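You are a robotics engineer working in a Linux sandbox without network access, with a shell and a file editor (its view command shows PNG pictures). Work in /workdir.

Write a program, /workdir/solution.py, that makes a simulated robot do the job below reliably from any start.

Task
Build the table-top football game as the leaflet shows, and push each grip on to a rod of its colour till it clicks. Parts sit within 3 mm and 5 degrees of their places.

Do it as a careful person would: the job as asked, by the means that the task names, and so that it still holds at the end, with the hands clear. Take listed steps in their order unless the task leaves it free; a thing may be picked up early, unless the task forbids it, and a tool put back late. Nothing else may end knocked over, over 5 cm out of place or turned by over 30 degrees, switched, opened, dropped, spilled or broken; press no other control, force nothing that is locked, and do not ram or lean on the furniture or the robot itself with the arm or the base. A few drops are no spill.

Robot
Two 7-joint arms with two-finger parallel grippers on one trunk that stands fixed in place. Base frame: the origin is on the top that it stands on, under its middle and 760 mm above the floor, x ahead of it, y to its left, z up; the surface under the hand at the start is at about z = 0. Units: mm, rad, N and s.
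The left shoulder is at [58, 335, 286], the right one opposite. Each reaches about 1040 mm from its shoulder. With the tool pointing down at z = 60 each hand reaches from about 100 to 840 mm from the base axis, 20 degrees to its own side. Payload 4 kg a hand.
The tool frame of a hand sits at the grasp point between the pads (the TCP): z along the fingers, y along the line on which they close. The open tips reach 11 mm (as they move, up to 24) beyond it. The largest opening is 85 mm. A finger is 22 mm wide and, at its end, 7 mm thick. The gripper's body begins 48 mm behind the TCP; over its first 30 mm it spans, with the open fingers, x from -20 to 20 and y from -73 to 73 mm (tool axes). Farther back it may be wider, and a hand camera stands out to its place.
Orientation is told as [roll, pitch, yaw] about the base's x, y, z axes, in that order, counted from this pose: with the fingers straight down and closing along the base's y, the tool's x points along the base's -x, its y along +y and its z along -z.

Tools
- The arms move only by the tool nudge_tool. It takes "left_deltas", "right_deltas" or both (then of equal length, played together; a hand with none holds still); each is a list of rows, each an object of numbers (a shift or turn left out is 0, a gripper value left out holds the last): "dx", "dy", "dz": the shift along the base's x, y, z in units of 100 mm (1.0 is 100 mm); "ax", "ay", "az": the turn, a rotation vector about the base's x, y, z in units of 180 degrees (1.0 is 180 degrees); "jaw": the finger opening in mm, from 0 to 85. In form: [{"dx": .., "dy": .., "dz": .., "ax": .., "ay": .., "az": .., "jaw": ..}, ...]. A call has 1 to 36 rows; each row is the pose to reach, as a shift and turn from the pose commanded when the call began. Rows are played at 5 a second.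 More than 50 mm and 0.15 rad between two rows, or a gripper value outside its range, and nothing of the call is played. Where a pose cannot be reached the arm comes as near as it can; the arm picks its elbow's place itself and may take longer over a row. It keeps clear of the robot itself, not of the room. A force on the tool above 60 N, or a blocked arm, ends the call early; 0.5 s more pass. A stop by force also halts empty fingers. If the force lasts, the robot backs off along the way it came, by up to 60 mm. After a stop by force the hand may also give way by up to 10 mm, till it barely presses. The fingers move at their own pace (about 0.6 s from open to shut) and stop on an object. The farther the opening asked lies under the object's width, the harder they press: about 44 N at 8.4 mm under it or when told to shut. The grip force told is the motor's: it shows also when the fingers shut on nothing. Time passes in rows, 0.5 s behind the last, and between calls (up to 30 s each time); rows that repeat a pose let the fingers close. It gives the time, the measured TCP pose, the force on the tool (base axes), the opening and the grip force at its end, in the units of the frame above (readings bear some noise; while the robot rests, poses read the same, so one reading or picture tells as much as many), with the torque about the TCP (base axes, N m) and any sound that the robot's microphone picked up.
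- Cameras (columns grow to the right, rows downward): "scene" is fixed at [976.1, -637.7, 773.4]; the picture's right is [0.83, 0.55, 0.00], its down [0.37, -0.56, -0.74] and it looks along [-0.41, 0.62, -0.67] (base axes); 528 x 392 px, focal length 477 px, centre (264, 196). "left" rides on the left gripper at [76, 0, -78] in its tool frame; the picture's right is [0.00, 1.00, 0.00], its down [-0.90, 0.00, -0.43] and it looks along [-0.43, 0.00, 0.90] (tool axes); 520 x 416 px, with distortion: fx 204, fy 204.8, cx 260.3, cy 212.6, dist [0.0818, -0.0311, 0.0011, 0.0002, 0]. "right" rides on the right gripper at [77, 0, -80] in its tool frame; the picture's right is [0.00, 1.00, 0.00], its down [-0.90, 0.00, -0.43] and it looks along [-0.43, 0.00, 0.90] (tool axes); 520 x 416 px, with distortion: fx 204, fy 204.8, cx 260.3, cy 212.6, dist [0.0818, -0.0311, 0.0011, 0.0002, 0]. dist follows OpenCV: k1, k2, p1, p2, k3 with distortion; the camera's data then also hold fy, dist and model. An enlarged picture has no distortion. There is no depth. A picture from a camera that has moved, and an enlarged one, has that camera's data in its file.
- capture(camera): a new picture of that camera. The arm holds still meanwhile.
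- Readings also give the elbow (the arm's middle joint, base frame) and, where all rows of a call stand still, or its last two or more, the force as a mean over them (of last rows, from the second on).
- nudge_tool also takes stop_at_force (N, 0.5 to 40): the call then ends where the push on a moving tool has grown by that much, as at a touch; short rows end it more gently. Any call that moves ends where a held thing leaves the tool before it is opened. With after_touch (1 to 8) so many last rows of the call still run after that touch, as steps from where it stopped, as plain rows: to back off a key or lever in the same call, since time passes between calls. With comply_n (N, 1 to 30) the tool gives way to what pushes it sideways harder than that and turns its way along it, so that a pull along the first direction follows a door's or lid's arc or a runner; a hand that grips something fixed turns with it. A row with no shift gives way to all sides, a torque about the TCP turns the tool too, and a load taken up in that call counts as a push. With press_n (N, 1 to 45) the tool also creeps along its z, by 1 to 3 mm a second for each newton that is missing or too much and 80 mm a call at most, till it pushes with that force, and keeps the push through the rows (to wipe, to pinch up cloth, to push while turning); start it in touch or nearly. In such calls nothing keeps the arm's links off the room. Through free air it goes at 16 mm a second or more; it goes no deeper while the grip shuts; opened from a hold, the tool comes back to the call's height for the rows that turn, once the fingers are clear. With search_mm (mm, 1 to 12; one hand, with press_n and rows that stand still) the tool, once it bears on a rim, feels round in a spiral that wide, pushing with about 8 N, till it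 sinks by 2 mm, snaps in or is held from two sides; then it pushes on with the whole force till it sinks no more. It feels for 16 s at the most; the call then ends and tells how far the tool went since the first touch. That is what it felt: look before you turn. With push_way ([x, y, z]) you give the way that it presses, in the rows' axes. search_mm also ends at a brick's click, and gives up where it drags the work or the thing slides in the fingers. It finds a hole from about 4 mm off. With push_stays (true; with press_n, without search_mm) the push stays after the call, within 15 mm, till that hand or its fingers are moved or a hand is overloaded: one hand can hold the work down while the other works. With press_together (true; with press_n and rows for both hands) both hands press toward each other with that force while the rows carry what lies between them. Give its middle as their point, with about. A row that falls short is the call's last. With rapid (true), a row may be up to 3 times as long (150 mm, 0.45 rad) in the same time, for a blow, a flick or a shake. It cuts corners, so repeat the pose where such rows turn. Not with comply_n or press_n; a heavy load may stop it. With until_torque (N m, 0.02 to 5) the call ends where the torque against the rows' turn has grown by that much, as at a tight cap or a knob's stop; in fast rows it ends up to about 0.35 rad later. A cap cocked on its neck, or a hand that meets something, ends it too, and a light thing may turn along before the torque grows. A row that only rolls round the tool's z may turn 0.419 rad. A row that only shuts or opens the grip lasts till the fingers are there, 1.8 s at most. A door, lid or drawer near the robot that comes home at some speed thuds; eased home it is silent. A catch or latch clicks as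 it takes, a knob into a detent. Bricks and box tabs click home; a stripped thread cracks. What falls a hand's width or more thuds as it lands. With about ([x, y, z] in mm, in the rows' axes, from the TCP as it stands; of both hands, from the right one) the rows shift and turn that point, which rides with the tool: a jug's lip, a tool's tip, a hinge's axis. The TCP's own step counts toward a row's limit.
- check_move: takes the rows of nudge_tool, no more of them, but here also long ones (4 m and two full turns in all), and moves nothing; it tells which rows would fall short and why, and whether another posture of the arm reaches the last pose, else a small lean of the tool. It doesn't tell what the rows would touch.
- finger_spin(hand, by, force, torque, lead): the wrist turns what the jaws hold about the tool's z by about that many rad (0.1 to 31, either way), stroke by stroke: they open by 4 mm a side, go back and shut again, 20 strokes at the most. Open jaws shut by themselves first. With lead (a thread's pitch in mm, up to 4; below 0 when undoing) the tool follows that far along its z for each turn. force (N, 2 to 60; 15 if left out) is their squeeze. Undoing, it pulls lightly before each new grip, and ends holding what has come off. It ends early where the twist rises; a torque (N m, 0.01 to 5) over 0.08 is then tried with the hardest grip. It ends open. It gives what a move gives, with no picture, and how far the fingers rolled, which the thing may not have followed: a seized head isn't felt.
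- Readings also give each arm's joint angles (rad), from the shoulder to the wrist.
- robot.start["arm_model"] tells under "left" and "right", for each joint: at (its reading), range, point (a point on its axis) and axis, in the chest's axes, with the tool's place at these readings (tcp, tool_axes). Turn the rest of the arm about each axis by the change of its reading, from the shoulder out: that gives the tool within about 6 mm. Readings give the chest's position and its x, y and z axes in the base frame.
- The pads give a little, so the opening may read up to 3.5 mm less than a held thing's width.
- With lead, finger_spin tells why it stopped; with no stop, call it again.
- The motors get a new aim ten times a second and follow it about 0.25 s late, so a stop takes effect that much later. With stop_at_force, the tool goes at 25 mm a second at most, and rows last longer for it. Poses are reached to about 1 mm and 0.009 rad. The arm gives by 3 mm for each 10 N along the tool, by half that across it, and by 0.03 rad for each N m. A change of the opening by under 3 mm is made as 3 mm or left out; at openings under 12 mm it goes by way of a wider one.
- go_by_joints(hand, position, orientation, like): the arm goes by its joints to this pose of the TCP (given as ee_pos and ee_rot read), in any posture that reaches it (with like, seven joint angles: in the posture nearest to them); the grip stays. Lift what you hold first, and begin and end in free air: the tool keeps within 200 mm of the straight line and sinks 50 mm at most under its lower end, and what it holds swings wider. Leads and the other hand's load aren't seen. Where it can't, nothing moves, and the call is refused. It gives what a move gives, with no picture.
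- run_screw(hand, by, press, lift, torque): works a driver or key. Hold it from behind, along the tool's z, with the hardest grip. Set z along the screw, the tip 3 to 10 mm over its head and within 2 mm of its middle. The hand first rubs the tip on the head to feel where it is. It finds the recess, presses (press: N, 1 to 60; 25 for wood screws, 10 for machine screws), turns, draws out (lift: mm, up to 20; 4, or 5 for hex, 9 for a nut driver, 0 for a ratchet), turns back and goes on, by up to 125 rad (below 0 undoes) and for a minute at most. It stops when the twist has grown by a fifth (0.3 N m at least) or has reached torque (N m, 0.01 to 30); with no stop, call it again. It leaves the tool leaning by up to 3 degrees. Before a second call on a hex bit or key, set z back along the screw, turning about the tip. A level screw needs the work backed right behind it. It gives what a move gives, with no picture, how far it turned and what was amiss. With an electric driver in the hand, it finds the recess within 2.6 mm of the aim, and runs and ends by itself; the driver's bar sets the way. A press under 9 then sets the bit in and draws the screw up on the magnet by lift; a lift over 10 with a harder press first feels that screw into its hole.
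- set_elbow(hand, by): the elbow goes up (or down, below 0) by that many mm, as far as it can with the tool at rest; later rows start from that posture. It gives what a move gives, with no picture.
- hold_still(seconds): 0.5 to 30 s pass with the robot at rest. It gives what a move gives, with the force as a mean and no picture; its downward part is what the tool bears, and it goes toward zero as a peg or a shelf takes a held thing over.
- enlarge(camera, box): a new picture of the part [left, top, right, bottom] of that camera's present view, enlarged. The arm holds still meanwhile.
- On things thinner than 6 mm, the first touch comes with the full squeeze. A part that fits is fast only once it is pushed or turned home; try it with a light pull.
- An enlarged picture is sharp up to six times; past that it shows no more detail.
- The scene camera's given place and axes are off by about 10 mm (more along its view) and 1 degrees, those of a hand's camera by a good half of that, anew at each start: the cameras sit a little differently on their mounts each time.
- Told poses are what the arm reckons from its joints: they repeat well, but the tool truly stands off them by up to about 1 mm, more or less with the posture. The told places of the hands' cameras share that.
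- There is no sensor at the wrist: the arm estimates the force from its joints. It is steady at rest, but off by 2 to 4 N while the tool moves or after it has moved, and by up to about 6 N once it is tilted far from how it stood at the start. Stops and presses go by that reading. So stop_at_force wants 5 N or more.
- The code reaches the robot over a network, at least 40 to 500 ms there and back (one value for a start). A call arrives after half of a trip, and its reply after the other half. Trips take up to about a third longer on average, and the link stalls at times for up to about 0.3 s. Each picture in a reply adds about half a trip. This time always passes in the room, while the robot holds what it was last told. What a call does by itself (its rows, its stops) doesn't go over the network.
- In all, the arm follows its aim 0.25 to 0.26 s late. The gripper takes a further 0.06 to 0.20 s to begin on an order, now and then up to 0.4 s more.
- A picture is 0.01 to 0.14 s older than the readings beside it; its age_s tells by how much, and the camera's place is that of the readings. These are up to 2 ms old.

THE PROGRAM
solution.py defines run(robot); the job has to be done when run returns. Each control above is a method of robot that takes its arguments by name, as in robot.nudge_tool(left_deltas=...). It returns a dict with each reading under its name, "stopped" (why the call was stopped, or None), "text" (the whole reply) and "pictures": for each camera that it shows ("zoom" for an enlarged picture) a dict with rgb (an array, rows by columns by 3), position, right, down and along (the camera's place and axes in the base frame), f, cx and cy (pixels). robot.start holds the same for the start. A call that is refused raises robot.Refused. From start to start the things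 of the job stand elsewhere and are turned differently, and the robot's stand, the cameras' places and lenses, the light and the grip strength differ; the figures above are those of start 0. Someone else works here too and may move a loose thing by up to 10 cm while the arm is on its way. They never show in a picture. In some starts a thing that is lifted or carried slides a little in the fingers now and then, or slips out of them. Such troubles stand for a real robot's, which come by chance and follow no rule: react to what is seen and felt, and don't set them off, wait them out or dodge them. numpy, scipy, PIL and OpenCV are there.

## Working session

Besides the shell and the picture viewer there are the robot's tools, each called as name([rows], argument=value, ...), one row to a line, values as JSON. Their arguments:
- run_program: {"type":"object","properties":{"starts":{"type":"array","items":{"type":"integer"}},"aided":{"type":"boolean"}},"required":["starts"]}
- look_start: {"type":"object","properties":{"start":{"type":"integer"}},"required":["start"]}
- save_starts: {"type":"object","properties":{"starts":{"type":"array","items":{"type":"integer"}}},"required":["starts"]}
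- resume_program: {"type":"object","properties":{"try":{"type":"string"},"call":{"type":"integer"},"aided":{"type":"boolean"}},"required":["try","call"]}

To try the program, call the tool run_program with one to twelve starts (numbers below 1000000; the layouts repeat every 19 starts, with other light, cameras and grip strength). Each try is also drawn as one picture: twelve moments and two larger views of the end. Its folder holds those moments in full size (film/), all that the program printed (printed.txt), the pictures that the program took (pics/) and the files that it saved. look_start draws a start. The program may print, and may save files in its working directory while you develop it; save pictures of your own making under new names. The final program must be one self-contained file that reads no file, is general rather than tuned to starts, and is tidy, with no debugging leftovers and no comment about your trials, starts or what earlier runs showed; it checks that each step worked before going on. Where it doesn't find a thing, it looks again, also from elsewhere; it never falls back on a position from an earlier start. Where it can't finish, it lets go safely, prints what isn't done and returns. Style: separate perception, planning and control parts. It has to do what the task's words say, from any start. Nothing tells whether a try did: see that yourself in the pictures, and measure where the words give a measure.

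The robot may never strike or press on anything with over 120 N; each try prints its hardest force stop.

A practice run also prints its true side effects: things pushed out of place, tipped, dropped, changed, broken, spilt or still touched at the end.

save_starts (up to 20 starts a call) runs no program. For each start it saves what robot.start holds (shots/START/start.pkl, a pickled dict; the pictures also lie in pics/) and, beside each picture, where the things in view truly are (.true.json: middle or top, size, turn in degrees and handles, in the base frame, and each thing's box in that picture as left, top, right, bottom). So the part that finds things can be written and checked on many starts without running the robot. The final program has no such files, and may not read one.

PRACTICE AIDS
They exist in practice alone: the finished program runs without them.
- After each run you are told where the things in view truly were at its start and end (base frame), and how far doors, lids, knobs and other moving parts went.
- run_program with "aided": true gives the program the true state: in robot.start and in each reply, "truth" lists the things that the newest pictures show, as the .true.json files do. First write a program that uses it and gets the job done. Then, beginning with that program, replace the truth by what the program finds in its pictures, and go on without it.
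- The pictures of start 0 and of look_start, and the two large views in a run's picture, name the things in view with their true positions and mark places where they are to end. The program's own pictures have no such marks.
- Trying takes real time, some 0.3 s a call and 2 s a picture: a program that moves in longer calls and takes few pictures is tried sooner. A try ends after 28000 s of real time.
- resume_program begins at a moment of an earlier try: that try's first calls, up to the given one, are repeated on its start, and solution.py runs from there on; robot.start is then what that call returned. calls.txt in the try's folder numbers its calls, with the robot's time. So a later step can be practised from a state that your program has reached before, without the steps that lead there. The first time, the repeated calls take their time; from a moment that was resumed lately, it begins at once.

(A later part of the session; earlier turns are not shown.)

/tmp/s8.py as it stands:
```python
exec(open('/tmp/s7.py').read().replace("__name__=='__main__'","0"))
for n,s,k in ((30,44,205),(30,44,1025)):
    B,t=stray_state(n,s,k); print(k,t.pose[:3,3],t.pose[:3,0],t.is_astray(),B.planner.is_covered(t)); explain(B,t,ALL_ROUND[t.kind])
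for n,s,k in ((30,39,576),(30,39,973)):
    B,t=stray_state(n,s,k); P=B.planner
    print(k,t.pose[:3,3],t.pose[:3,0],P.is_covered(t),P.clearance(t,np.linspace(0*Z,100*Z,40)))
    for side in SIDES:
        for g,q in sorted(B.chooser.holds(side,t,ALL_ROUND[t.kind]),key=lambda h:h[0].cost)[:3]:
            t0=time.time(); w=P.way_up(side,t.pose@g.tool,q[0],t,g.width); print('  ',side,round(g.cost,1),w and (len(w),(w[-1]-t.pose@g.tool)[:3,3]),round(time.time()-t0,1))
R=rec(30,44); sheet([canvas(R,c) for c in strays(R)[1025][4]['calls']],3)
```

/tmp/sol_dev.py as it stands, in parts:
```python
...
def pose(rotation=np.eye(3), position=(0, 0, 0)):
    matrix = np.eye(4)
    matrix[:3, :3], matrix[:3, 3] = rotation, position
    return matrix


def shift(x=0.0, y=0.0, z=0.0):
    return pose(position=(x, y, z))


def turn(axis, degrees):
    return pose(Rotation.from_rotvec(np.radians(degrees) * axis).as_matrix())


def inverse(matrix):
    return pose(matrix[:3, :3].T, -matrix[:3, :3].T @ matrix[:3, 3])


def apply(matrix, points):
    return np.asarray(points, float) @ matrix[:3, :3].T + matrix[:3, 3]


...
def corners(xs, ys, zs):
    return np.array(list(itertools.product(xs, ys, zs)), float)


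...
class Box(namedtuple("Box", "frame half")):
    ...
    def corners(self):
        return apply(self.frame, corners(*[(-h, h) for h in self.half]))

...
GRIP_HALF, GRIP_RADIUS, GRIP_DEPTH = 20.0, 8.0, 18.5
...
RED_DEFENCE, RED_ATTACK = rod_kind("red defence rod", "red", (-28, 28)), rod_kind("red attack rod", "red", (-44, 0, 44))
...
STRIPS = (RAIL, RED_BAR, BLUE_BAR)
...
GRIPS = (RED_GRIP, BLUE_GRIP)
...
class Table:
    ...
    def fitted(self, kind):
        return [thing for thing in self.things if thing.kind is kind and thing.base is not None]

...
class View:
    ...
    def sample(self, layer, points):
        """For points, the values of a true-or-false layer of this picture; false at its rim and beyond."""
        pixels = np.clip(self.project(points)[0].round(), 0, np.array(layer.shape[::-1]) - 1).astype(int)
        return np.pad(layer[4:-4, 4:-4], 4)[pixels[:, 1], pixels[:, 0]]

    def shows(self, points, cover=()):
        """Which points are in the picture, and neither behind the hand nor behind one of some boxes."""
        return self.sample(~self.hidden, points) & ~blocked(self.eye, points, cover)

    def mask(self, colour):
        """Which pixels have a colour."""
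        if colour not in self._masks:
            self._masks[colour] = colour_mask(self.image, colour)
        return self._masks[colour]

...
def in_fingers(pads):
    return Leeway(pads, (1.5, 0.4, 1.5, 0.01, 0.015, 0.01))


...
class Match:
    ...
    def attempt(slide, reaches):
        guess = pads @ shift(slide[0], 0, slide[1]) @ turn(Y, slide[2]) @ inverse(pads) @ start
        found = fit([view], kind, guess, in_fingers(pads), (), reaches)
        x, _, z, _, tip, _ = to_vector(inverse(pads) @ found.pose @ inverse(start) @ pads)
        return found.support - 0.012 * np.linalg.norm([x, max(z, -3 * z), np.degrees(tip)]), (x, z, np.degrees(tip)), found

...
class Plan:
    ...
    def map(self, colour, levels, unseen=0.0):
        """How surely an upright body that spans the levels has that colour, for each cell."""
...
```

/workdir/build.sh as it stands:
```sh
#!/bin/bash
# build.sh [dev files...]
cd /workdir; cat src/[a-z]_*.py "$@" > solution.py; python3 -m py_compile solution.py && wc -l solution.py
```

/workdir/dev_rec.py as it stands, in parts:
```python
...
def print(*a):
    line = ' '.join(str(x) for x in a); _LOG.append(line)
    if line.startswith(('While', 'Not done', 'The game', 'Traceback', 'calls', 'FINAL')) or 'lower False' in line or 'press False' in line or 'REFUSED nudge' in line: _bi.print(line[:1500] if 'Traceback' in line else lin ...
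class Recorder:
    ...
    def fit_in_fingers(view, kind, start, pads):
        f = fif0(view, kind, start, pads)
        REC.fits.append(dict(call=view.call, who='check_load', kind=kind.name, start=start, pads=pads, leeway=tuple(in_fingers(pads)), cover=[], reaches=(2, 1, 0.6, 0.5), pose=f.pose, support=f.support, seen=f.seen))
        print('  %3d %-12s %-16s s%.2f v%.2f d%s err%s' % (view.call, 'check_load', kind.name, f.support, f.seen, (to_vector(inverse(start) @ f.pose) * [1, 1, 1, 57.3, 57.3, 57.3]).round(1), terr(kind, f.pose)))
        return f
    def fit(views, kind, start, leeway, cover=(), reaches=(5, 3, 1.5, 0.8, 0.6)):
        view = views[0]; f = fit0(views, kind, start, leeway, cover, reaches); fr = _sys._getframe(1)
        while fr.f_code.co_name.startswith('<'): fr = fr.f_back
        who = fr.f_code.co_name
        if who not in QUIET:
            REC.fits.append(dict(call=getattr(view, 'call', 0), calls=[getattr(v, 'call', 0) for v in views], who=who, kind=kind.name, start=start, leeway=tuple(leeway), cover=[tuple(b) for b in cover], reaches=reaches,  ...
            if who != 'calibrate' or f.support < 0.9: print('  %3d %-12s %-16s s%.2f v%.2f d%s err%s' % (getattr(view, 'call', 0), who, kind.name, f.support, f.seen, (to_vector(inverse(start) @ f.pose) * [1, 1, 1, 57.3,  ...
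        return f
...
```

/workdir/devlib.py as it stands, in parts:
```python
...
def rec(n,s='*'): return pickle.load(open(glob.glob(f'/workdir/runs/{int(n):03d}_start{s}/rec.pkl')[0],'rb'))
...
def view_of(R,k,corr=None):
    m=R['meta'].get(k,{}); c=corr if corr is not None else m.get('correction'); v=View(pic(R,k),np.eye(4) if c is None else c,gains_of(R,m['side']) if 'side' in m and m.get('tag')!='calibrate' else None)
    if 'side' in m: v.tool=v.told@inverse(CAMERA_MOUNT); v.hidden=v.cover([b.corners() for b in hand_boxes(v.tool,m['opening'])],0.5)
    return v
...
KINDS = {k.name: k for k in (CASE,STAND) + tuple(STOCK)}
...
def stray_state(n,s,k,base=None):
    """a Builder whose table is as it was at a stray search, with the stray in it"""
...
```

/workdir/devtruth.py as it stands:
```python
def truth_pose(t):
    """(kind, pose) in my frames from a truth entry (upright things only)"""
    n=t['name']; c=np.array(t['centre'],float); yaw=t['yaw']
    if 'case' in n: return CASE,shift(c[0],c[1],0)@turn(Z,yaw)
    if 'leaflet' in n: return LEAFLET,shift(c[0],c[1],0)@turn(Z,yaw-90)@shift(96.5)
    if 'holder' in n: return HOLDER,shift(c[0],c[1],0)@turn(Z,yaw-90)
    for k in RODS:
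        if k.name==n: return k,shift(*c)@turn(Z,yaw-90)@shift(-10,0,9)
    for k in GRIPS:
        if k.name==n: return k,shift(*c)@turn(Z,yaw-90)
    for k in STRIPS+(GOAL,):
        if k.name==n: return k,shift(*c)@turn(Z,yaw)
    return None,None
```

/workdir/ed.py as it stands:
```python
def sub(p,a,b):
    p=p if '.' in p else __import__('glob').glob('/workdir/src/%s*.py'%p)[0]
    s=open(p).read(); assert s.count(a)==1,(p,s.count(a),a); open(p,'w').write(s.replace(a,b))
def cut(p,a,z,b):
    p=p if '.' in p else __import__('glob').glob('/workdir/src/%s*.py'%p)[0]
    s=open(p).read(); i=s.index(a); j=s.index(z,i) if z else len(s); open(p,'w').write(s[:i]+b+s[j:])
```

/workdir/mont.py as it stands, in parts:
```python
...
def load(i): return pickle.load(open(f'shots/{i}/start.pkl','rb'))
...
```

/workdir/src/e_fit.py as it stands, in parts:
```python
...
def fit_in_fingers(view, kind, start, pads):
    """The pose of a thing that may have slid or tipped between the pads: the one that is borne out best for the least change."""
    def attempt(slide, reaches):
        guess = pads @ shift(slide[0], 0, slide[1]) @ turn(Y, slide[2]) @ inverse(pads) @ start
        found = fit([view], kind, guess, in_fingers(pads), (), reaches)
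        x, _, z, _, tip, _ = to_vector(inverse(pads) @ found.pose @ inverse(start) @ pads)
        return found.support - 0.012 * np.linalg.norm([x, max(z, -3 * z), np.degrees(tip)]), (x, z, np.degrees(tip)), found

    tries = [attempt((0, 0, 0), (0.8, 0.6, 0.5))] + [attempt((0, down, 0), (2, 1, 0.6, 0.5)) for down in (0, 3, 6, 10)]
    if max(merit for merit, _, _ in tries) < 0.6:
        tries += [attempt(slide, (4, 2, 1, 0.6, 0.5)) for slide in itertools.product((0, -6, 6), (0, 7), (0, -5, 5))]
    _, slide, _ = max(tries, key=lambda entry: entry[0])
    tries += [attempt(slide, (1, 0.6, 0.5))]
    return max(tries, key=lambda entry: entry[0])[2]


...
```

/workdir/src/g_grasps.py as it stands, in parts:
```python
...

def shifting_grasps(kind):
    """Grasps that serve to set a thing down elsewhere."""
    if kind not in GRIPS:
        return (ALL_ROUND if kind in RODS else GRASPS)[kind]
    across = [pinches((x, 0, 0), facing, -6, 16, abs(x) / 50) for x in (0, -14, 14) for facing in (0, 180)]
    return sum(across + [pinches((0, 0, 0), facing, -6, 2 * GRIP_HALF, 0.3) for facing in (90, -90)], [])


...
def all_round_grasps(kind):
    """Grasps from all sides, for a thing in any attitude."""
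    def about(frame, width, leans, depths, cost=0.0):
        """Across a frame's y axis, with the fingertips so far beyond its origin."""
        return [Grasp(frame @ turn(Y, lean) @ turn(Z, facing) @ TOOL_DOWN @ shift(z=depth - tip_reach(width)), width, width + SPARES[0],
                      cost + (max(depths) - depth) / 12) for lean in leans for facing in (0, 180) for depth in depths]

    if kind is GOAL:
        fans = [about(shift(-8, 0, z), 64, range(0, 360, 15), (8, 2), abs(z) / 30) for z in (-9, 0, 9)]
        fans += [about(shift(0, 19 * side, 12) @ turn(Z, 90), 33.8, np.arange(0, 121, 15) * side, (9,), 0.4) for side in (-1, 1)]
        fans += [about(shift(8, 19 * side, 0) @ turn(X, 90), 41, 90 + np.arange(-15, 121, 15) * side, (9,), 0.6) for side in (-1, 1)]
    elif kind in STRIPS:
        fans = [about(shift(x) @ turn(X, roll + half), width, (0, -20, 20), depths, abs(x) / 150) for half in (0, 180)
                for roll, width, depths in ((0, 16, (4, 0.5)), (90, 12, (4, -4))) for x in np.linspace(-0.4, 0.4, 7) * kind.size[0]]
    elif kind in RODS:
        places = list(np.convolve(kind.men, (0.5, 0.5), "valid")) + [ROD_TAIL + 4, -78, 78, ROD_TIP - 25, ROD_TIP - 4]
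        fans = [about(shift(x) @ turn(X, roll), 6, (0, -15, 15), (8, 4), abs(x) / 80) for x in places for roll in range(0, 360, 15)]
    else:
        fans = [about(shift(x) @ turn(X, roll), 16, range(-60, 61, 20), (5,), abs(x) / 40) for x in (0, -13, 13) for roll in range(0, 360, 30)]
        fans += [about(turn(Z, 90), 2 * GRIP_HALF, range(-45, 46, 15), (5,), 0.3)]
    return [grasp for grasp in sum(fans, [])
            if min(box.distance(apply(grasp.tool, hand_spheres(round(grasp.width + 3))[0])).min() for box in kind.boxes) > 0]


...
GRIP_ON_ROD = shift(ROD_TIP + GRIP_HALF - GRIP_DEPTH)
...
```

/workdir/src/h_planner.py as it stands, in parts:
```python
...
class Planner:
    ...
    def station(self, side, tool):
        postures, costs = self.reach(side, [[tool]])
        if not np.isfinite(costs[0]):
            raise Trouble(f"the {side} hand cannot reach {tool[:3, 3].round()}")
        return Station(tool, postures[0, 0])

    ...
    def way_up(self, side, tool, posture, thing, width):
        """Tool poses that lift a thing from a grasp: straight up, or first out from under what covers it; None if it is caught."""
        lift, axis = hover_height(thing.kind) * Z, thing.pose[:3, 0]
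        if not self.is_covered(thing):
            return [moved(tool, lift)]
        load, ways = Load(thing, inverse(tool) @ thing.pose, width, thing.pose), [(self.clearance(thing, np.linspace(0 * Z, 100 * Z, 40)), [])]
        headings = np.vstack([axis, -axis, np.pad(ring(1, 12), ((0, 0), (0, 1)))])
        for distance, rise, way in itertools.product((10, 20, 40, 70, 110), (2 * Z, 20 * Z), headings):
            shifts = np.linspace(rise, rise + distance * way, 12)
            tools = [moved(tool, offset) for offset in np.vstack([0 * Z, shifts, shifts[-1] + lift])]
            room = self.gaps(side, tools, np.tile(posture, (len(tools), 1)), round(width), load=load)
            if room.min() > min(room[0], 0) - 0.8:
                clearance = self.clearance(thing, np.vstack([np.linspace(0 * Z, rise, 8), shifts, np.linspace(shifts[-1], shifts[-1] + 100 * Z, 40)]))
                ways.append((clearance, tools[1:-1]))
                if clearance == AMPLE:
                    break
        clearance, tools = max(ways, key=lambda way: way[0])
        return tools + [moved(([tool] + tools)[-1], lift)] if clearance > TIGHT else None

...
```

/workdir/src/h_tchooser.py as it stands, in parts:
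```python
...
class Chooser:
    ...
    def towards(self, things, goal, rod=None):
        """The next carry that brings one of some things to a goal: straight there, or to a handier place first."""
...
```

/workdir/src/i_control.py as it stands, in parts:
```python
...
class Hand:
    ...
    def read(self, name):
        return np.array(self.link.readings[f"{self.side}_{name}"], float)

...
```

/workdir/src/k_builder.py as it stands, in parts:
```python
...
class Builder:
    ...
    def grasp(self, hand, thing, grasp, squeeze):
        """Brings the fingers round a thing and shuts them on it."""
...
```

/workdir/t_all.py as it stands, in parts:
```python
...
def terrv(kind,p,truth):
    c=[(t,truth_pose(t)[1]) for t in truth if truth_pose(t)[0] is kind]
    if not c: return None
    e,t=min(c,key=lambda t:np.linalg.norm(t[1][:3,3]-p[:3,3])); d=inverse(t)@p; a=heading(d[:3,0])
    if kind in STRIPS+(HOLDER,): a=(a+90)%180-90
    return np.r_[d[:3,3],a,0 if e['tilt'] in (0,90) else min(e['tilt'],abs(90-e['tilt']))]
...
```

View /workdir/v/a.png

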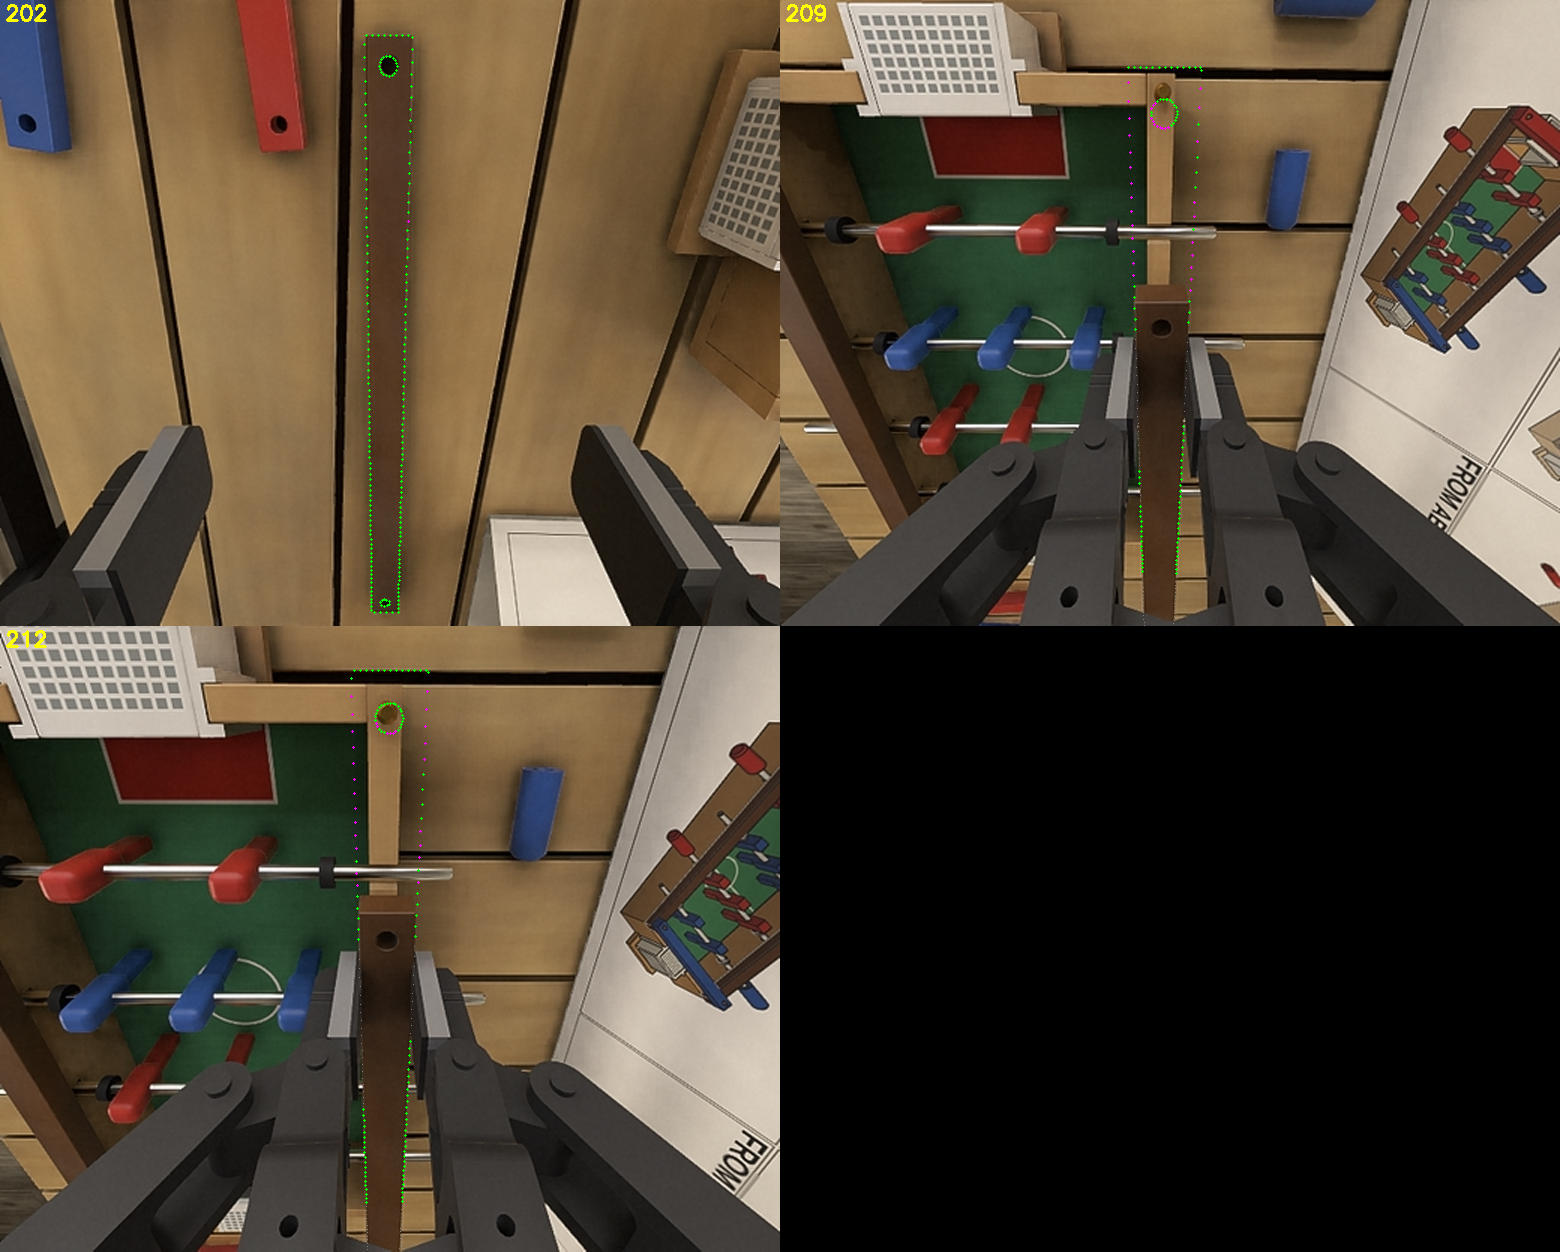

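```bash
cd /workdir && cat t_load.py t_slips.py ed.py; ls runs | tr '\n' ' '; ls runs/*/rec.pkl | wc -l
```

```text
exec(open('devlib.py').read())
exec(open('t_all.py').read().split('def job')[0].split('\n',2)[2])
def job(d):
    R=pickle.load(open(d,'rb')); out=[]; rng=np.random.default_rng(int(d[5:8])*100+int(d[14:-8]))
    seen=set()
    for f in R['fits']:
        if f['who'] not in('check_load','fit_in_fingers','attempt') or f['call'] in seen: continue
        seen.add(f['call']); k=KINDS[f['kind']]
        if k in GRIPS and rng.random()<0.5: continue
        v=view_of(R,f['call']); pads=f['leeway'][0]; T=R['log'][f['call']-1][2].get('truth',[])
        t0=time.process_time(); g=fit_in_fingers(v,k,f['start'],pads); e=terrv(k,g.pose,T); t0=time.process_time()-t0
        row=dict(run=d[6:-8].replace('_start',':'),call=f['call'],kind=k.name,s=g.support,e=e,d=to_vector(inverse(pads)@g.pose@inverse(f['start'])@pads)*[1,1,1,57.3,57.3,57.3],t=t0,tests=[])
        if e is not None and np.abs(e[:3]).max()<3 and len(sys.argv)>2:
            for mode in ('down','any'):
                sl=(rng.normal(0,1),rng.uniform(2,9),rng.normal(0,1)) if mode=='down' else (rng.uniform(-9,9),rng.uniform(0,8),rng.uniform(-7,7))
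                st=pads@inverse(shift(sl[0],0,sl[1])@turn(Y,sl[2]))@inverse(pads)@g.pose
                h=fit_in_fingers(v,k,st,pads); D=inverse(g.pose)@h.pose
                pts=np.array([[-20,0,0.]]) if k in GRIPS else k.hull.corners(); dd=apply(D,pts)-pts
                miss=np.abs(dd[:,1:]).max() if k in GRIPS else np.abs(dd[:,1:2]).max() if k in RODS else np.linalg.norm(dd[:,:2],axis=1).max()
                row['tests'].append((mode,np.round(sl,1),h.support,miss,to_vector(D)*[1,1,1,57.3,57.3,57.3]))
        out.append(row)
    return out
if __name__=='__main__':
    with mp.Pool(2) as P: A=sum(P.map(job,sorted(d for d in glob.glob('runs/*/rec.pkl') if int(d[5:8])>=int(sys.argv[1])),1),[])
    pickle.dump(A,open('v/load.pkl','wb'))
    grp=lambda k:'rod' if 'rod' in k else 'grip' if 'grip' in k else 'bar' if 'bar' in k else k
    for key in sorted({grp(a['kind']) for a in A}):
        L=[a for a in A if grp(a['kind'])==key]; print('==',key,len(L),'t %.1f'%np.mean([a['t'] for a in L]),'support',np.percentile([a['s'] for a in L],[0,5,50]),'|d| 90%',np.percentile([np.abs(a['d']) for a in L],90,axis=0))
        for a in L:
            if a['e'] is not None and np.abs(a['e'][:3]).max()>3 or np.abs(a['d']).max()>2.5 or a['s']<0.5: print('   ',a['run'],a['call'],'s%.2f'%a['s'],'d',a['d'].round(1),'e',None if a['e'] is None else a['e'].round(1))
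        for mode in ('down','any'):
            X_=[(t,a) for a in L for t in a['tests'] if t[0]==mode]
            if X_:
                wrong=[(t,a) for t,a in X_ if t[2]>=0.5 and (t[3]>1.3 or abs(t[4][2])>4 or abs(t[4][4])>3)]
                print('  ',mode,len(X_),'rejected',sum(t[2]<0.5 for t,a in X_),'wrong',len(wrong))
                for t,a in wrong[:3]: print('        ',a['run'],a['call'],t[1],'s%.2f miss %.1f'%(t[2],t[3]),t[4].round(1))
exec(open('devlib.py').read())
import os
for d in sorted(glob.glob('runs/*/rec.pkl')):
    if int(d[5:8])<int(sys.argv[1]): continue
    R=pickle.load(open(d,'rb'))
    for k,(n,kw,r) in enumerate(R['log'],1):
        if not isinstance(r,str) and r['stopped'] and 'left the tool' in r['stopped']:
            side='left' if 'left hand' in r['stopped'] else 'right'
            g=max(j for j in range(1,k) if R['log'][j-1][0]=='nudge_tool' and len(R['log'][j-1][1].get(side+'_deltas',[]))==1 and 'jaw' in R['log'][j-1][1][side+'_deltas'][0])
            G=R['log'][g-1][2]
            print(d[5:-8],k,'grasp call',g,'dt %.1f'%(r['time']-G['time']),'from',G[side+'_ee_pos'],'at',r[side+'_ee_pos'],r['stopped'][11:18],'of',len(kw[side+'_deltas']))
            P=np.array(G[side+'_ee_pos']); t0=min(G['truth'],key=lambda t:np.linalg.norm(np.array(t['centre'])-P)); 
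            T=R['log'][k][2].get('truth',[]) if not isinstance(R['log'][k][2],str) else []
            print('     ',t0['name'],t0['centre'],t0['yaw'],'->',[(t['centre'],t['yaw'],t['tilt']) for t in T if t['name']==t0['name']])
def sub(p,a,b):
    p=p if '.' in p else __import__('glob').glob('/workdir/src/%s*.py'%p)[0]
    s=open(p).read(); assert s.count(a)==1,(p,s.count(a),a); open(p,'w').write(s.replace(a,b))
def cut(p,a,z,b):
    p=p if '.' in p else __import__('glob').glob('/workdir/src/%s*.py'%p)[0]
    s=open(p).read(); i=s.index(a); j=s.index(z,i) if z else len(s); open(p,'w').write(s[:i]+b+s[j:])
002_start1 003_start6 004_start6 005_start6 006_start6 007_start6 008_start6 009_start4 009_start6 010_start13 010_start4 010_start7 011_start0 012_start0 013_start0 014_start0 015_start0 016_start0 017_start0 018_start0 019_start1 019_start2 019_start3 019_start5 020_start1 020_start12 020_start6 020_start8 021_start11 021_start12 021_start13 021_start15 021_start16 021_start4 021_start5 021_start8 022_start0 023_start10 023_start14 023_start17 023_start9 024_start0 024_start17 024_start18 025_start21 025_start22 025_start23 025_start24 025_start26 025_start32 025_start34 026_start19 026_start31 026_start42 027_start19 027_start42 028_start42 029_start50 029_start51 029_start53 029_start61 030_start39 030_start44 030_start47 031_start58 031_start59 031_start60 031_start62 55
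```

```bash
cd /workdir && export OMP_NUM_THREADS=1 && cat > /tmp/a2.py <<'E'
exec(open('devlib.py').read())
exec(open('t_all.py').read().split('def job')[0].split('\n',2)[2])
def job(d):
    R=pickle.load(open(d,'rb')); out=[]; seen=set()
    for f in R['fits']:
        if f['who']!='check_load' or f['call'] in seen: continue
        seen.add(f['call']); k=KINDS[f['kind']]
        if k not in STRIPS: continue
        v=view_of(R,f['call']); pads=f['leeway'][0]; T=R['log'][f['call']-1][2].get('truth',[])
        g=fit_in_fingers(v,k,f['start'],pads); e=terrv(k,g.pose,T)
        W=[]
        for s in np.r_[-100:101:8]:
            w=fit([v],k,f['start']@shift(s),in_fingers(pads),(),(5,2,1,0.6)); W.append((apply(inverse(g.pose),w.pose[:3,3])[0],w.support))
        W=np.array(W); far=W[np.abs(W[:,0])>10]
        # fill of the top face
        top=apply(g.pose,corners(np.arange(-0.48,0.481,0.02)*k.size[0],(-5,5),[6])); top=top[v.shows(top)]
        fill=v.sample(v.mask(k.colour),top).mean() if len(top) else -1
        out.append((d[6:-8],f['call'],k.name,g.support,None if e is None else e[0],far[:,1].max(),far[far[:,1].argmax(),0],fill,W))
    return out
if __name__=='__main__':
    with mp.Pool(2) as P: A=sum(P.map(job,sorted(d for d in glob.glob('runs/*/rec.pkl') if int(d[5:8])>=21),1),[])
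    pickle.dump(A,open('v/strip.pkl','wb'))
    print(len(A)); print('support',np.percentile([a[3] for a in A],[0,2,10,50]),'far',np.percentile([a[5] for a in A],[50,90,98,100]),'fill',np.percentile([a[7] for a in A],[0,2,10,50]))
    for a in sorted(A,key=lambda a:a[3]-a[5])[:14]: print(a[0],a[1],a[2],'s%.2f'%a[3],'e',a[4] and round(a[4],1),'far %.2f at %.0f'%a[5:7],'fill %.2f'%a[7])
    print()
    for a in sorted(A,key=lambda a:a[7])[:8]: print(a[0],a[1],a[2],'s%.2f'%a[3],'e',a[4] and round(a[4],1),'far %.2f at %.0f'%a[5:7],'fill %.2f'%a[7])
E
time python3 /tmp/a2.py
```

```text
311
support [0.22 0.49 0.57 0.76] far [0.54 0.6  0.69 0.85] fill [0.   0.08 0.38 1.  ]
21_start12 171 side rail s0.30 e -64.5 far 0.85 at 69 fill 0.87
21_start15 203 side rail s0.36 e -53.0 far 0.71 at 54 fill 0.86
31_start59 209 side rail s0.52 e -57.4 far 0.83 at -59 fill 0.82
21_start12 168 side rail s0.22 e -66.1 far 0.51 at 92 fill 0.34
31_start59 212 side rail s0.54 e -56.2 far 0.83 at -58 fill 0.85
21_start12 159 side rail s0.24 e -66.0 far 0.46 at 28 fill 0.36
21_start12 166 side rail s0.24 e -66.0 far 0.35 at 84 fill 0.25
24_start17 1030 side rail s0.52 e -0.6 far 0.60 at 92 fill 0.96
24_start17 1004 side rail s0.50 e 0.3 far 0.55 at -91 fill 0.96
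24_start17 1056 side rail s0.49 e -0.7 far 0.54 at -94 fill 0.96
24_start17 1321 side rail s0.58 e -0.4 far 0.62 at 92 fill 1.00
24_start17 1237 side rail s0.57 e -0.2 far 0.61 at 100 fill 0.92
24_start17 783 side rail s0.56 e -0.6 far 0.58 at 92 fill 0.98
24_start17 867 side rail s0.57 e 0.6 far 0.59 at -28 fill 1.00

29_start61 232 blue end bar s0.65 e -0.9 far 0.25 at 21 fill 0.00
25_start32 223 blue end bar s0.57 e 1.0 far 0.34 at -11 fill 0.05
25_start32 226 blue end bar s0.72 e 0.7 far 0.41 at -11 fill 0.05
29_start51 246 blue end bar s0.51 e -1.2 far 0.25 at -11 fill 0.05
29_start51 249 blue end bar s0.57 e -1.0 far 0.33 at 28 fill 0.05
29_start51 255 blue end bar s0.54 e -0.8 far 0.28 at 11 fill 0.05
29_start51 258 blue end bar s0.55 e -0.9 far 0.29 at 15 fill 0.05
25_start26 166 side rail s0.62 e -0.4 far 0.47 at -12 fill 0.19
real	2m27.436s
user	4m33.645s
sys	0m2.322s
```

```bash
cd /workdir && export OMP_NUM_THREADS=1 && python3 - <<'E'
exec(open('ed.py').read())
sub('e_fit','''    tries += [attempt(slide, (1, 0.6, 0.5))]
    return max(tries, key=lambda entry: entry[0])[2]
''','''    best = max(tries + [attempt(slide, (1, 0.6, 0.5))], key=lambda entry: entry[0])[2]
    if kind in STRIPS + GRIPS and best.support < 0.62:  # it may have been moved along its length just before it was grasped
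        limit = min(100, kind.size[0] / 2)
        fits = [fit([view], kind, start @ shift(along), in_fingers(pads), (), (5, 2, 1, 0.6)) for along in np.arange(-limit, limit + 1, 8)]
        best = max([best] + [found for found in fits if found.support > max(0.68, best.support + 0.15)], key=lambda found: found.support)
    return best
''')
E
cat > /tmp/a3.py <<'E'
exec(open('devlib.py').read())
exec(open('t_all.py').read().split('def job')[0].split('\n',2)[2])
def job(d):
    R=pickle.load(open(d,'rb')); out=[]; seen=set(); rng=np.random.default_rng(1)
    for f in R['fits']:
        if f['who']!='check_load' or f['call'] in seen: continue
        seen.add(f['call']); k=KINDS[f['kind']]
        if k not in STRIPS+GRIPS: continue
        v=view_of(R,f['call']); pads=f['leeway'][0]; T=R['log'][f['call']-1][2].get('truth',[])
        g=fit_in_fingers(v,k,f['start'],pads); e=terrv(k,g.pose,T); t=None
        if rng.random()<0.3:
            s=rng.choice([-1,1])*(rng.uniform(10,18) if k in GRIPS else rng.uniform(15,min(90,k.size[0]/2)))
            h=fit_in_fingers(v,k,g.pose@shift(s),pads); t=(s,h.support,apply(inverse(g.pose),h.pose[:3,3]))
        out.append((d[6:-8],f['call'],k.name,g.support,None if e is None else e[0],apply(inverse(f['start']),g.pose[:3,3])[0],t))
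    return out
if __name__=='__main__':
    with mp.Pool(2) as P: A=sum(P.map(job,sorted(d for d in glob.glob('runs/*/rec.pkl') if int(d[5:8])>=21),1),[])
    print(len(A))
    for a in A:
        if abs(a[5])>6 or a[4] and abs(a[4])>4: print(a[0],a[1],a[2],'s%.2f'%a[3],'e',a[4] and round(a[4],1),'moved %.1f'%a[5])
    for key in ('rail','bar','grip'):
        L=[a[6] for a in A if key in a[2] and a[6]]
        print(key,len(L),'right',sum(abs(t[2][0])<3 for t in L),'rejected',sum(t[1]<0.4 for t in L),'wrong',[(round(t[0]),round(t[1],2),round(t[2][0])) for t in L if abs(t[2][0])>=3 and t[1]>=0.4])
E
time python3 /tmp/a3.py
```

```text
562
21_start12 159 side rail s0.24 e -66.0 moved 0.0
21_start12 166 side rail s0.24 e -66.0 moved 0.3
21_start12 168 side rail s0.22 e -66.1 moved 0.5
21_start12 171 side rail s0.85 e 4.3 moved 69.3
21_start15 203 side rail s0.71 e 0.8 moved 54.5
29_start53 92 side rail s0.57 e -5.0 moved 5.9
31_start59 209 side rail s0.83 e 1.7 moved -64.5
31_start59 212 side rail s0.83 e 1.6 moved -58.6
rail 38 right 16 rejected 8 wrong [(38, np.float64(0.61), 44), (38, np.float64(0.49), 38), (38, np.float64(0.57), 38), (38, np.float64(0.58), 38), (38, np.float64(0.58), 38), (72, np.float64(0.69), 170), (-30, np.float64(0.56), -30), (-71, np.float64(0.5), -71), (-89, np.float64(0.56), -94), (-27, np.float64(0.52), -27), (-73, np.float64(0.61), -76), (55, np.float64(0.58), 55), (38, np.float64(0.47), 38), (38, np.float64(0.41), 38)]
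bar 42 right 38 rejected 2 wrong [(71, np.float64(0.77), 160), (71, np.float64(0.81), 160)]
grip 76 right 73 rejected 1 wrong [(-18, np.float64(0.43), -18), (14, np.float64(0.66), 6)]
real	2m28.504s
user	4m40.629s
sys	0m2.314s
```

```bash
cd /workdir && export OMP_NUM_THREADS=1 && python3 - <<'E'
exec(open('ed.py').read())
cut('e_fit','''    if kind in STRIPS + GRIPS and best.support < 0.62''','''    return best
''','''    if kind in STRIPS + GRIPS and best.support < 0.63:  # it may have been moved along its length just before it was grasped
        alongs = apply(inverse(start), pads[:3, 3])[0] + np.arange(-0.5, 0.501, 8 / kind.size[0]) * kind.size[0]
        fits = [fit([view], kind, start @ shift(along), in_fingers(pads), (), (5, 2, 1, 0.6)) for along in alongs if abs(along) < 105]
        best = max([best] + [found for found in fits if found.support > max(0.66, best.support + 0.08)], key=lambda found: found.support)
''')
E
sed -i 's/round(t\[1\],2)/round(float(t[1]),2),round(float(t[3]),2)/; s/t=(s,h.support,apply(inverse(g.pose),h.pose\[:3,3\]))/t=(s,h.support,apply(inverse(g.pose),h.pose[:3,3]),g.support)/' /tmp/a3.py; time python3 /tmp/a3.py
```

```text
562
21_start12 159 side rail s0.24 e -66.0 moved 0.0
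21_start12 166 side rail s0.24 e -66.0 moved 0.3
21_start12 168 side rail s0.22 e -66.1 moved 0.5
21_start12 171 side rail s0.85 e 4.3 moved 69.3
21_start15 203 side rail s0.71 e 0.8 moved 54.5
24_start17 1293 side rail s0.70 e -104.6 moved 104.9
29_start53 92 side rail s0.57 e -5.0 moved 5.9
31_start59 209 side rail s0.83 e 1.7 moved -64.5
31_start59 212 side rail s0.77 e 2.2 moved -59.2
rail 38 right 21 rejected 4 wrong [(38, 0.61, 0.24, 44), (38, 0.49, 0.63, 38), (38, 0.57, 0.69, 38), (38, 0.58, 0.74, 38), (72, 0.7, 0.57, 121), (-30, 0.56, 0.55, -30), (-71, 0.5, 0.51, -71), (-89, 0.56, 0.5, -94), (-27, 0.52, 0.51, -27), (-73, 0.61, 0.57, -76), (55, 0.75, 0.58, 129), (38, 0.41, 0.64, 38), (38, 0.42, 0.7, 38)]
bar 42 right 41 rejected 1 wrong []
grip 76 right 72 rejected 2 wrong [(-18, 0.43, 0.86, -18), (14, 0.66, 0.87, 6)]
real	1m57.667s
user	3m41.560s
sys	0m1.924s
```

```bash
cd /workdir && export OMP_NUM_THREADS=1 && python3 - <<'E'
exec(open('ed.py').read())
sub('e_fit','best.support < 0.63:','best.support < 0.6:')
sub('e_fit','max(0.66, best.support + 0.08)','max(0.68, best.support + 0.2)')
E
time python3 /tmp/a3.py; python3 /tmp/s8.py
```

```text
562
21_start12 159 side rail s0.24 e -66.0 moved 0.0
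21_start12 166 side rail s0.24 e -66.0 moved 0.3
21_start12 168 side rail s0.22 e -66.1 moved 0.5
21_start12 171 side rail s0.85 e 4.3 moved 69.3
21_start15 203 side rail s0.71 e 0.8 moved 54.5
29_start53 92 side rail s0.57 e -5.0 moved 5.9
31_start59 209 side rail s0.83 e 1.7 moved -64.5
31_start59 212 side rail s0.77 e 2.2 moved -59.2
rail 38 right 17 rejected 5 wrong [(38, 0.61, 0.24, 44), (38, 0.49, 0.63, 38), (38, 0.57, 0.69, 38), (38, 0.58, 0.72, 38), (38, 0.58, 0.74, 38), (72, 0.53, 0.57, 71), (-30, 0.56, 0.55, -30), (-71, 0.5, 0.51, -71), (-89, 0.56, 0.5, -94), (-27, 0.52, 0.51, -27), (-73, 0.61, 0.57, -76), (55, 0.58, 0.58, 55), (38, 0.57, 0.75, 38), (38, 0.47, 0.67, 38), (38, 0.41, 0.64, 38), (38, 0.42, 0.7, 38)]
bar 42 right 35 rejected 3 wrong [(71, 0.56, 0.73, 77), (-72, 0.59, 0.71, -74), (54, 0.6, 0.63, 64), (71, 0.61, 0.96, 72)]
grip 76 right 71 rejected 2 wrong [(-18, 0.43, 0.86, -18), (14, 0.66, 0.87, 6), (-16, 0.61, 0.86, -21)]
205 [ 479.24 -191.72    6.23] [ 0.96 -0.28  0.  ] True False
left reachable 301 holds 0
    -3.0 6 [ 0.24 -0.11 -0.97] [('rod holder', np.float64(-3.0)), ('case', np.float64(-2.2))]
    -3.0 6 [ 0.24 -0.11 -0.97] [('rod holder', np.float64(-3.0)), ('case', np.float64(-2.2))]
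    -5.3 6 [ 0.17 -0.35 -0.92] [('case', np.float64(-5.3)), ('goal', np.float64(-5.3))]
right reachable 506 holds 2
    -1.3 6 [-0.01 -0.04 -1.  ] [('blue attack rod', np.float64(-1.3)), ('case', np.float64(0.5))]
    -1.3 6 [-0.01 -0.04 -1.  ] [('blue attack rod', np.float64(-1.3)), ('case', np.float64(0.5))]
    -1.8 6 [ 0.06  0.21 -0.98] [('case', np.float64(-1.8)), ('goal', np.float64(-1.8))]
1025 [471.9  139.37   8.43] [-0.3   0.95  0.01] False True
left reachable 44 holds 0
    -3.3 40.0 [ 0.48  0.16 -0.87] [('blue defence rod', np.float64(-3.3)), ('case', np.float64(-2.8))]
    -4.8 40.0 [-0.    0.01 -1.  ] [('case', np.float64(-4.8)), ('blue defence rod', np.float64(-4.2))]
    -4.8 40.0 [-0.    0.01 -1.  ] [('case', np.float64(-4.8)), ('blue defence rod', np.float64(-4.2))]
right reachable 35 holds 0
    -3.3 40.0 [ 0.48  0.16 -0.87] [('blue defence rod', np.float64(-3.3)), ('case', np.float64(-2.8))]
    -4.8 40.0 [-0.    0.01 -1.  ] [('case', np.float64(-4.8)), ('blue defence rod', np.float64(-4.2))]
    -4.8 40.0 [-0.    0.01 -1.  ] [('case', np.float64(-4.8)), ('blue defence rod', np.float64(-4.2))]
576 [577.67  97.28   7.97] [ 0.01  1.   -0.02] True -5.990355617375126
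   left 3.8 (13, array([40.,  0., 65.])) 2.6
   left 3.8 (13, array([40.,  0., 65.])) 2.5
   left 3.9 (13, array([40.,  0., 65.])) 2.4
973 [498.32 -25.5   62.51] [0.58 0.64 0.49] True -5.995056637986977
   left 3.1 None 3.2
   left 3.1 None 3.4
   left 3.3 None 4.1
   right 3.1 None 4.0
   right 3.3 None 3.2
   right 3.4 None 3.2
real	2m4.475s
user	3m58.978s
sys	0m1.852s
```

```bash
cd /workdir && export OMP_NUM_THREADS=1 && python3 - <<'E'
exec(open('ed.py').read())
sub('g_grasps','''        fans += [about(turn(Z, 90), 2 * GRIP_HALF, range(-45, 46, 15), (5,), 0.3)]''',
'''        fans += [about(turn(Z, 90) @ shift(x), 2 * GRIP_HALF, range(-60, 61, 15), (5, 1), 0.3 + abs(x) / 20) for x in (0, -7, 7)]''')
sub('h_planner','(2 * Z, 20 * Z), headings','(2 * Z, 0 * Z, 20 * Z), headings')
E
time python3 /tmp/s8.py
```

```text
205 [ 479.24 -191.72    6.23] [ 0.96 -0.28  0.  ] True False
left reachable 301 holds 0
    -3.0 6 [ 0.24 -0.11 -0.97] [('rod holder', np.float64(-3.0)), ('case', np.float64(-2.2))]
    -3.0 6 [ 0.24 -0.11 -0.97] [('rod holder', np.float64(-3.0)), ('case', np.float64(-2.2))]
    -5.3 6 [ 0.17 -0.35 -0.92] [('case', np.float64(-5.3)), ('goal', np.float64(-5.3))]
right reachable 506 holds 2
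    -1.3 6 [-0.01 -0.04 -1.  ] [('blue attack rod', np.float64(-1.3)), ('case', np.float64(0.5))]
    -1.3 6 [-0.01 -0.04 -1.  ] [('blue attack rod', np.float64(-1.3)), ('case', np.float64(0.5))]
    -1.8 6 [ 0.06  0.21 -0.98] [('case', np.float64(-1.8)), ('goal', np.float64(-1.8))]
1025 [471.9  139.37   8.43] [-0.3   0.95  0.01] False True
left reachable 105 holds 2
    -2.2 40.0 [ 0.48  0.16 -0.87] [('blue defence rod', np.float64(-2.2)), ('case', np.float64(1.4))]
    -2.3 40.0 [ 0.48  0.16 -0.87] [('side rail', np.float64(-3.9)), ('blue defence rod', np.float64(-2.3))]
    -2.3 40.0 [ 0.24  0.08 -0.97] [('side rail', np.float64(-2.3)), ('blue defence rod', np.float64(-2.0))]
right reachable 87 holds 2
    -2.2 40.0 [ 0.48  0.16 -0.87] [('blue defence rod', np.float64(-2.2)), ('case', np.float64(1.4))]
    -2.3 40.0 [ 0.48  0.16 -0.87] [('side rail', np.float64(-3.9)), ('blue defence rod', np.float64(-2.3))]
    -2.3 40.0 [ 0.24  0.08 -0.97] [('side rail', np.float64(-2.3)), ('blue defence rod', np.float64(-2.0))]
576 [577.67  97.28   7.97] [ 0.01  1.   -0.02] True -5.990355617375126
   left 3.8 (13, array([40.,  0., 65.])) 3.3
   left 3.8 (13, array([40.,  0., 65.])) 3.3
   left 3.9 (13, array([40.,  0., 65.])) 3.3
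973 [498.32 -25.5   62.51] [0.58 0.64 0.49] True -5.995056637986977
   left 3.1 (13, array([40.95, 45.03, 79.58])) 3.6
   left 3.1 (13, array([40.95, 45.03, 79.58])) 4.0
   left 3.3 (13, array([40.95, 45.03, 79.58])) 3.6
   right 3.1 (13, array([40.95, 45.03, 79.58])) 3.5
   right 3.3 (13, array([40.95, 45.03, 79.58])) 3.2
   right 3.4 (13, array([40.95, 45.03, 79.58])) 3.3
real	0m50.813s
user	0m50.155s
sys	0m0.608s
```

```bash
cd /workdir && export OMP_NUM_THREADS=1 && cat dev_chaos.py && cat > /tmp/a4.py <<'E'
exec(open('devlib.py').read())
B,t=stray_state(30,44,1025); P,C=B.planner,B.chooser
t0=time.time()
rod=B.table.fitted(RED_DEFENCE)[0]
c=C.towards([t],rod.pose@GRIP_ON_ROD,rod); print(c.cost,c.side,c.grasp.width,c.grasp.opening,c.goal[:3,3],time.time()-t0)
st=P.station(c.side,t.pose@c.grasp.tool)
w=P.way_up(c.side,st.tool,st.posture,t,c.grasp.width); print(w and (len(w),(w[-1]-st.tool)[:3,3]),time.time()-t0)
E
python3 /tmp/a4.py
```

```text
# ---- development only: lets parts go in mid-carry ----
def _chaos():
    follow0, take0, state = Hand.follow, Builder.take, dict(armed=None, done=set(), rng=None)
    def take(b, choose):
        state['armed'] = None; h, c = take0(b, choose)
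        if state['rng'] is None: state['rng'] = np.random.default_rng(CHAOS_SEED + int(abs(REC.start['left_ee_pos'][0]) * 10))
        key = (c.thing.kind.name, len(b.table.fitted(c.thing.kind))); group = key[0].split()[-1]
        if key not in state['done'] and c.goal[2, 3] > 30 and not c.thing.is_astray():
            state['done'].add(key)
            if state['rng'].random() < CHAOS[group]: state['armed'] = state['rng'].uniform(*CHAOS_AT)
        return h, c
    def follow(h, path, pace=Hand.FAST, jaw=None):
        if state['armed'] is None or h.load is None or len(path) < 5: return follow0(h, path, pace, jaw)
        n = max(int(len(path) * state['armed']), 2); state['armed'] = None; w = h.load.width
        follow0(h, path[:n], pace); h.play([moved(h.tool, (3 * k, 2 * k, 0)) for k in range(1, 4)], jaw=w + 12); h.set_fingers(w - 10)
        if h.holds(): h.set_fingers(w + 20); h.set_fingers(w - 10)
        raise Trouble('CHAOS drop at %s' % h.tool[:3, 3].round())
    Hand.follow, Builder.take = follow, take
CHAOS, CHAOS_SEED, CHAOS_AT = dict(goal=0.7, rod=0.5, rail=0.5, bar=0.5, grip=0.3), 0, (0.35, 1.0)
_chaos()
5.588652234367961 right 40.0 54.0 [ 425.   -150.      8.38] 23.991806268692017
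(13, array([-2.98,  9.55, 45.08])) 24.32465624809265
```

```bash
cd /workdir && ./build.sh devtruth.py dev_rec.py dev_chaos.py
```

```text
2549 solution.py
```

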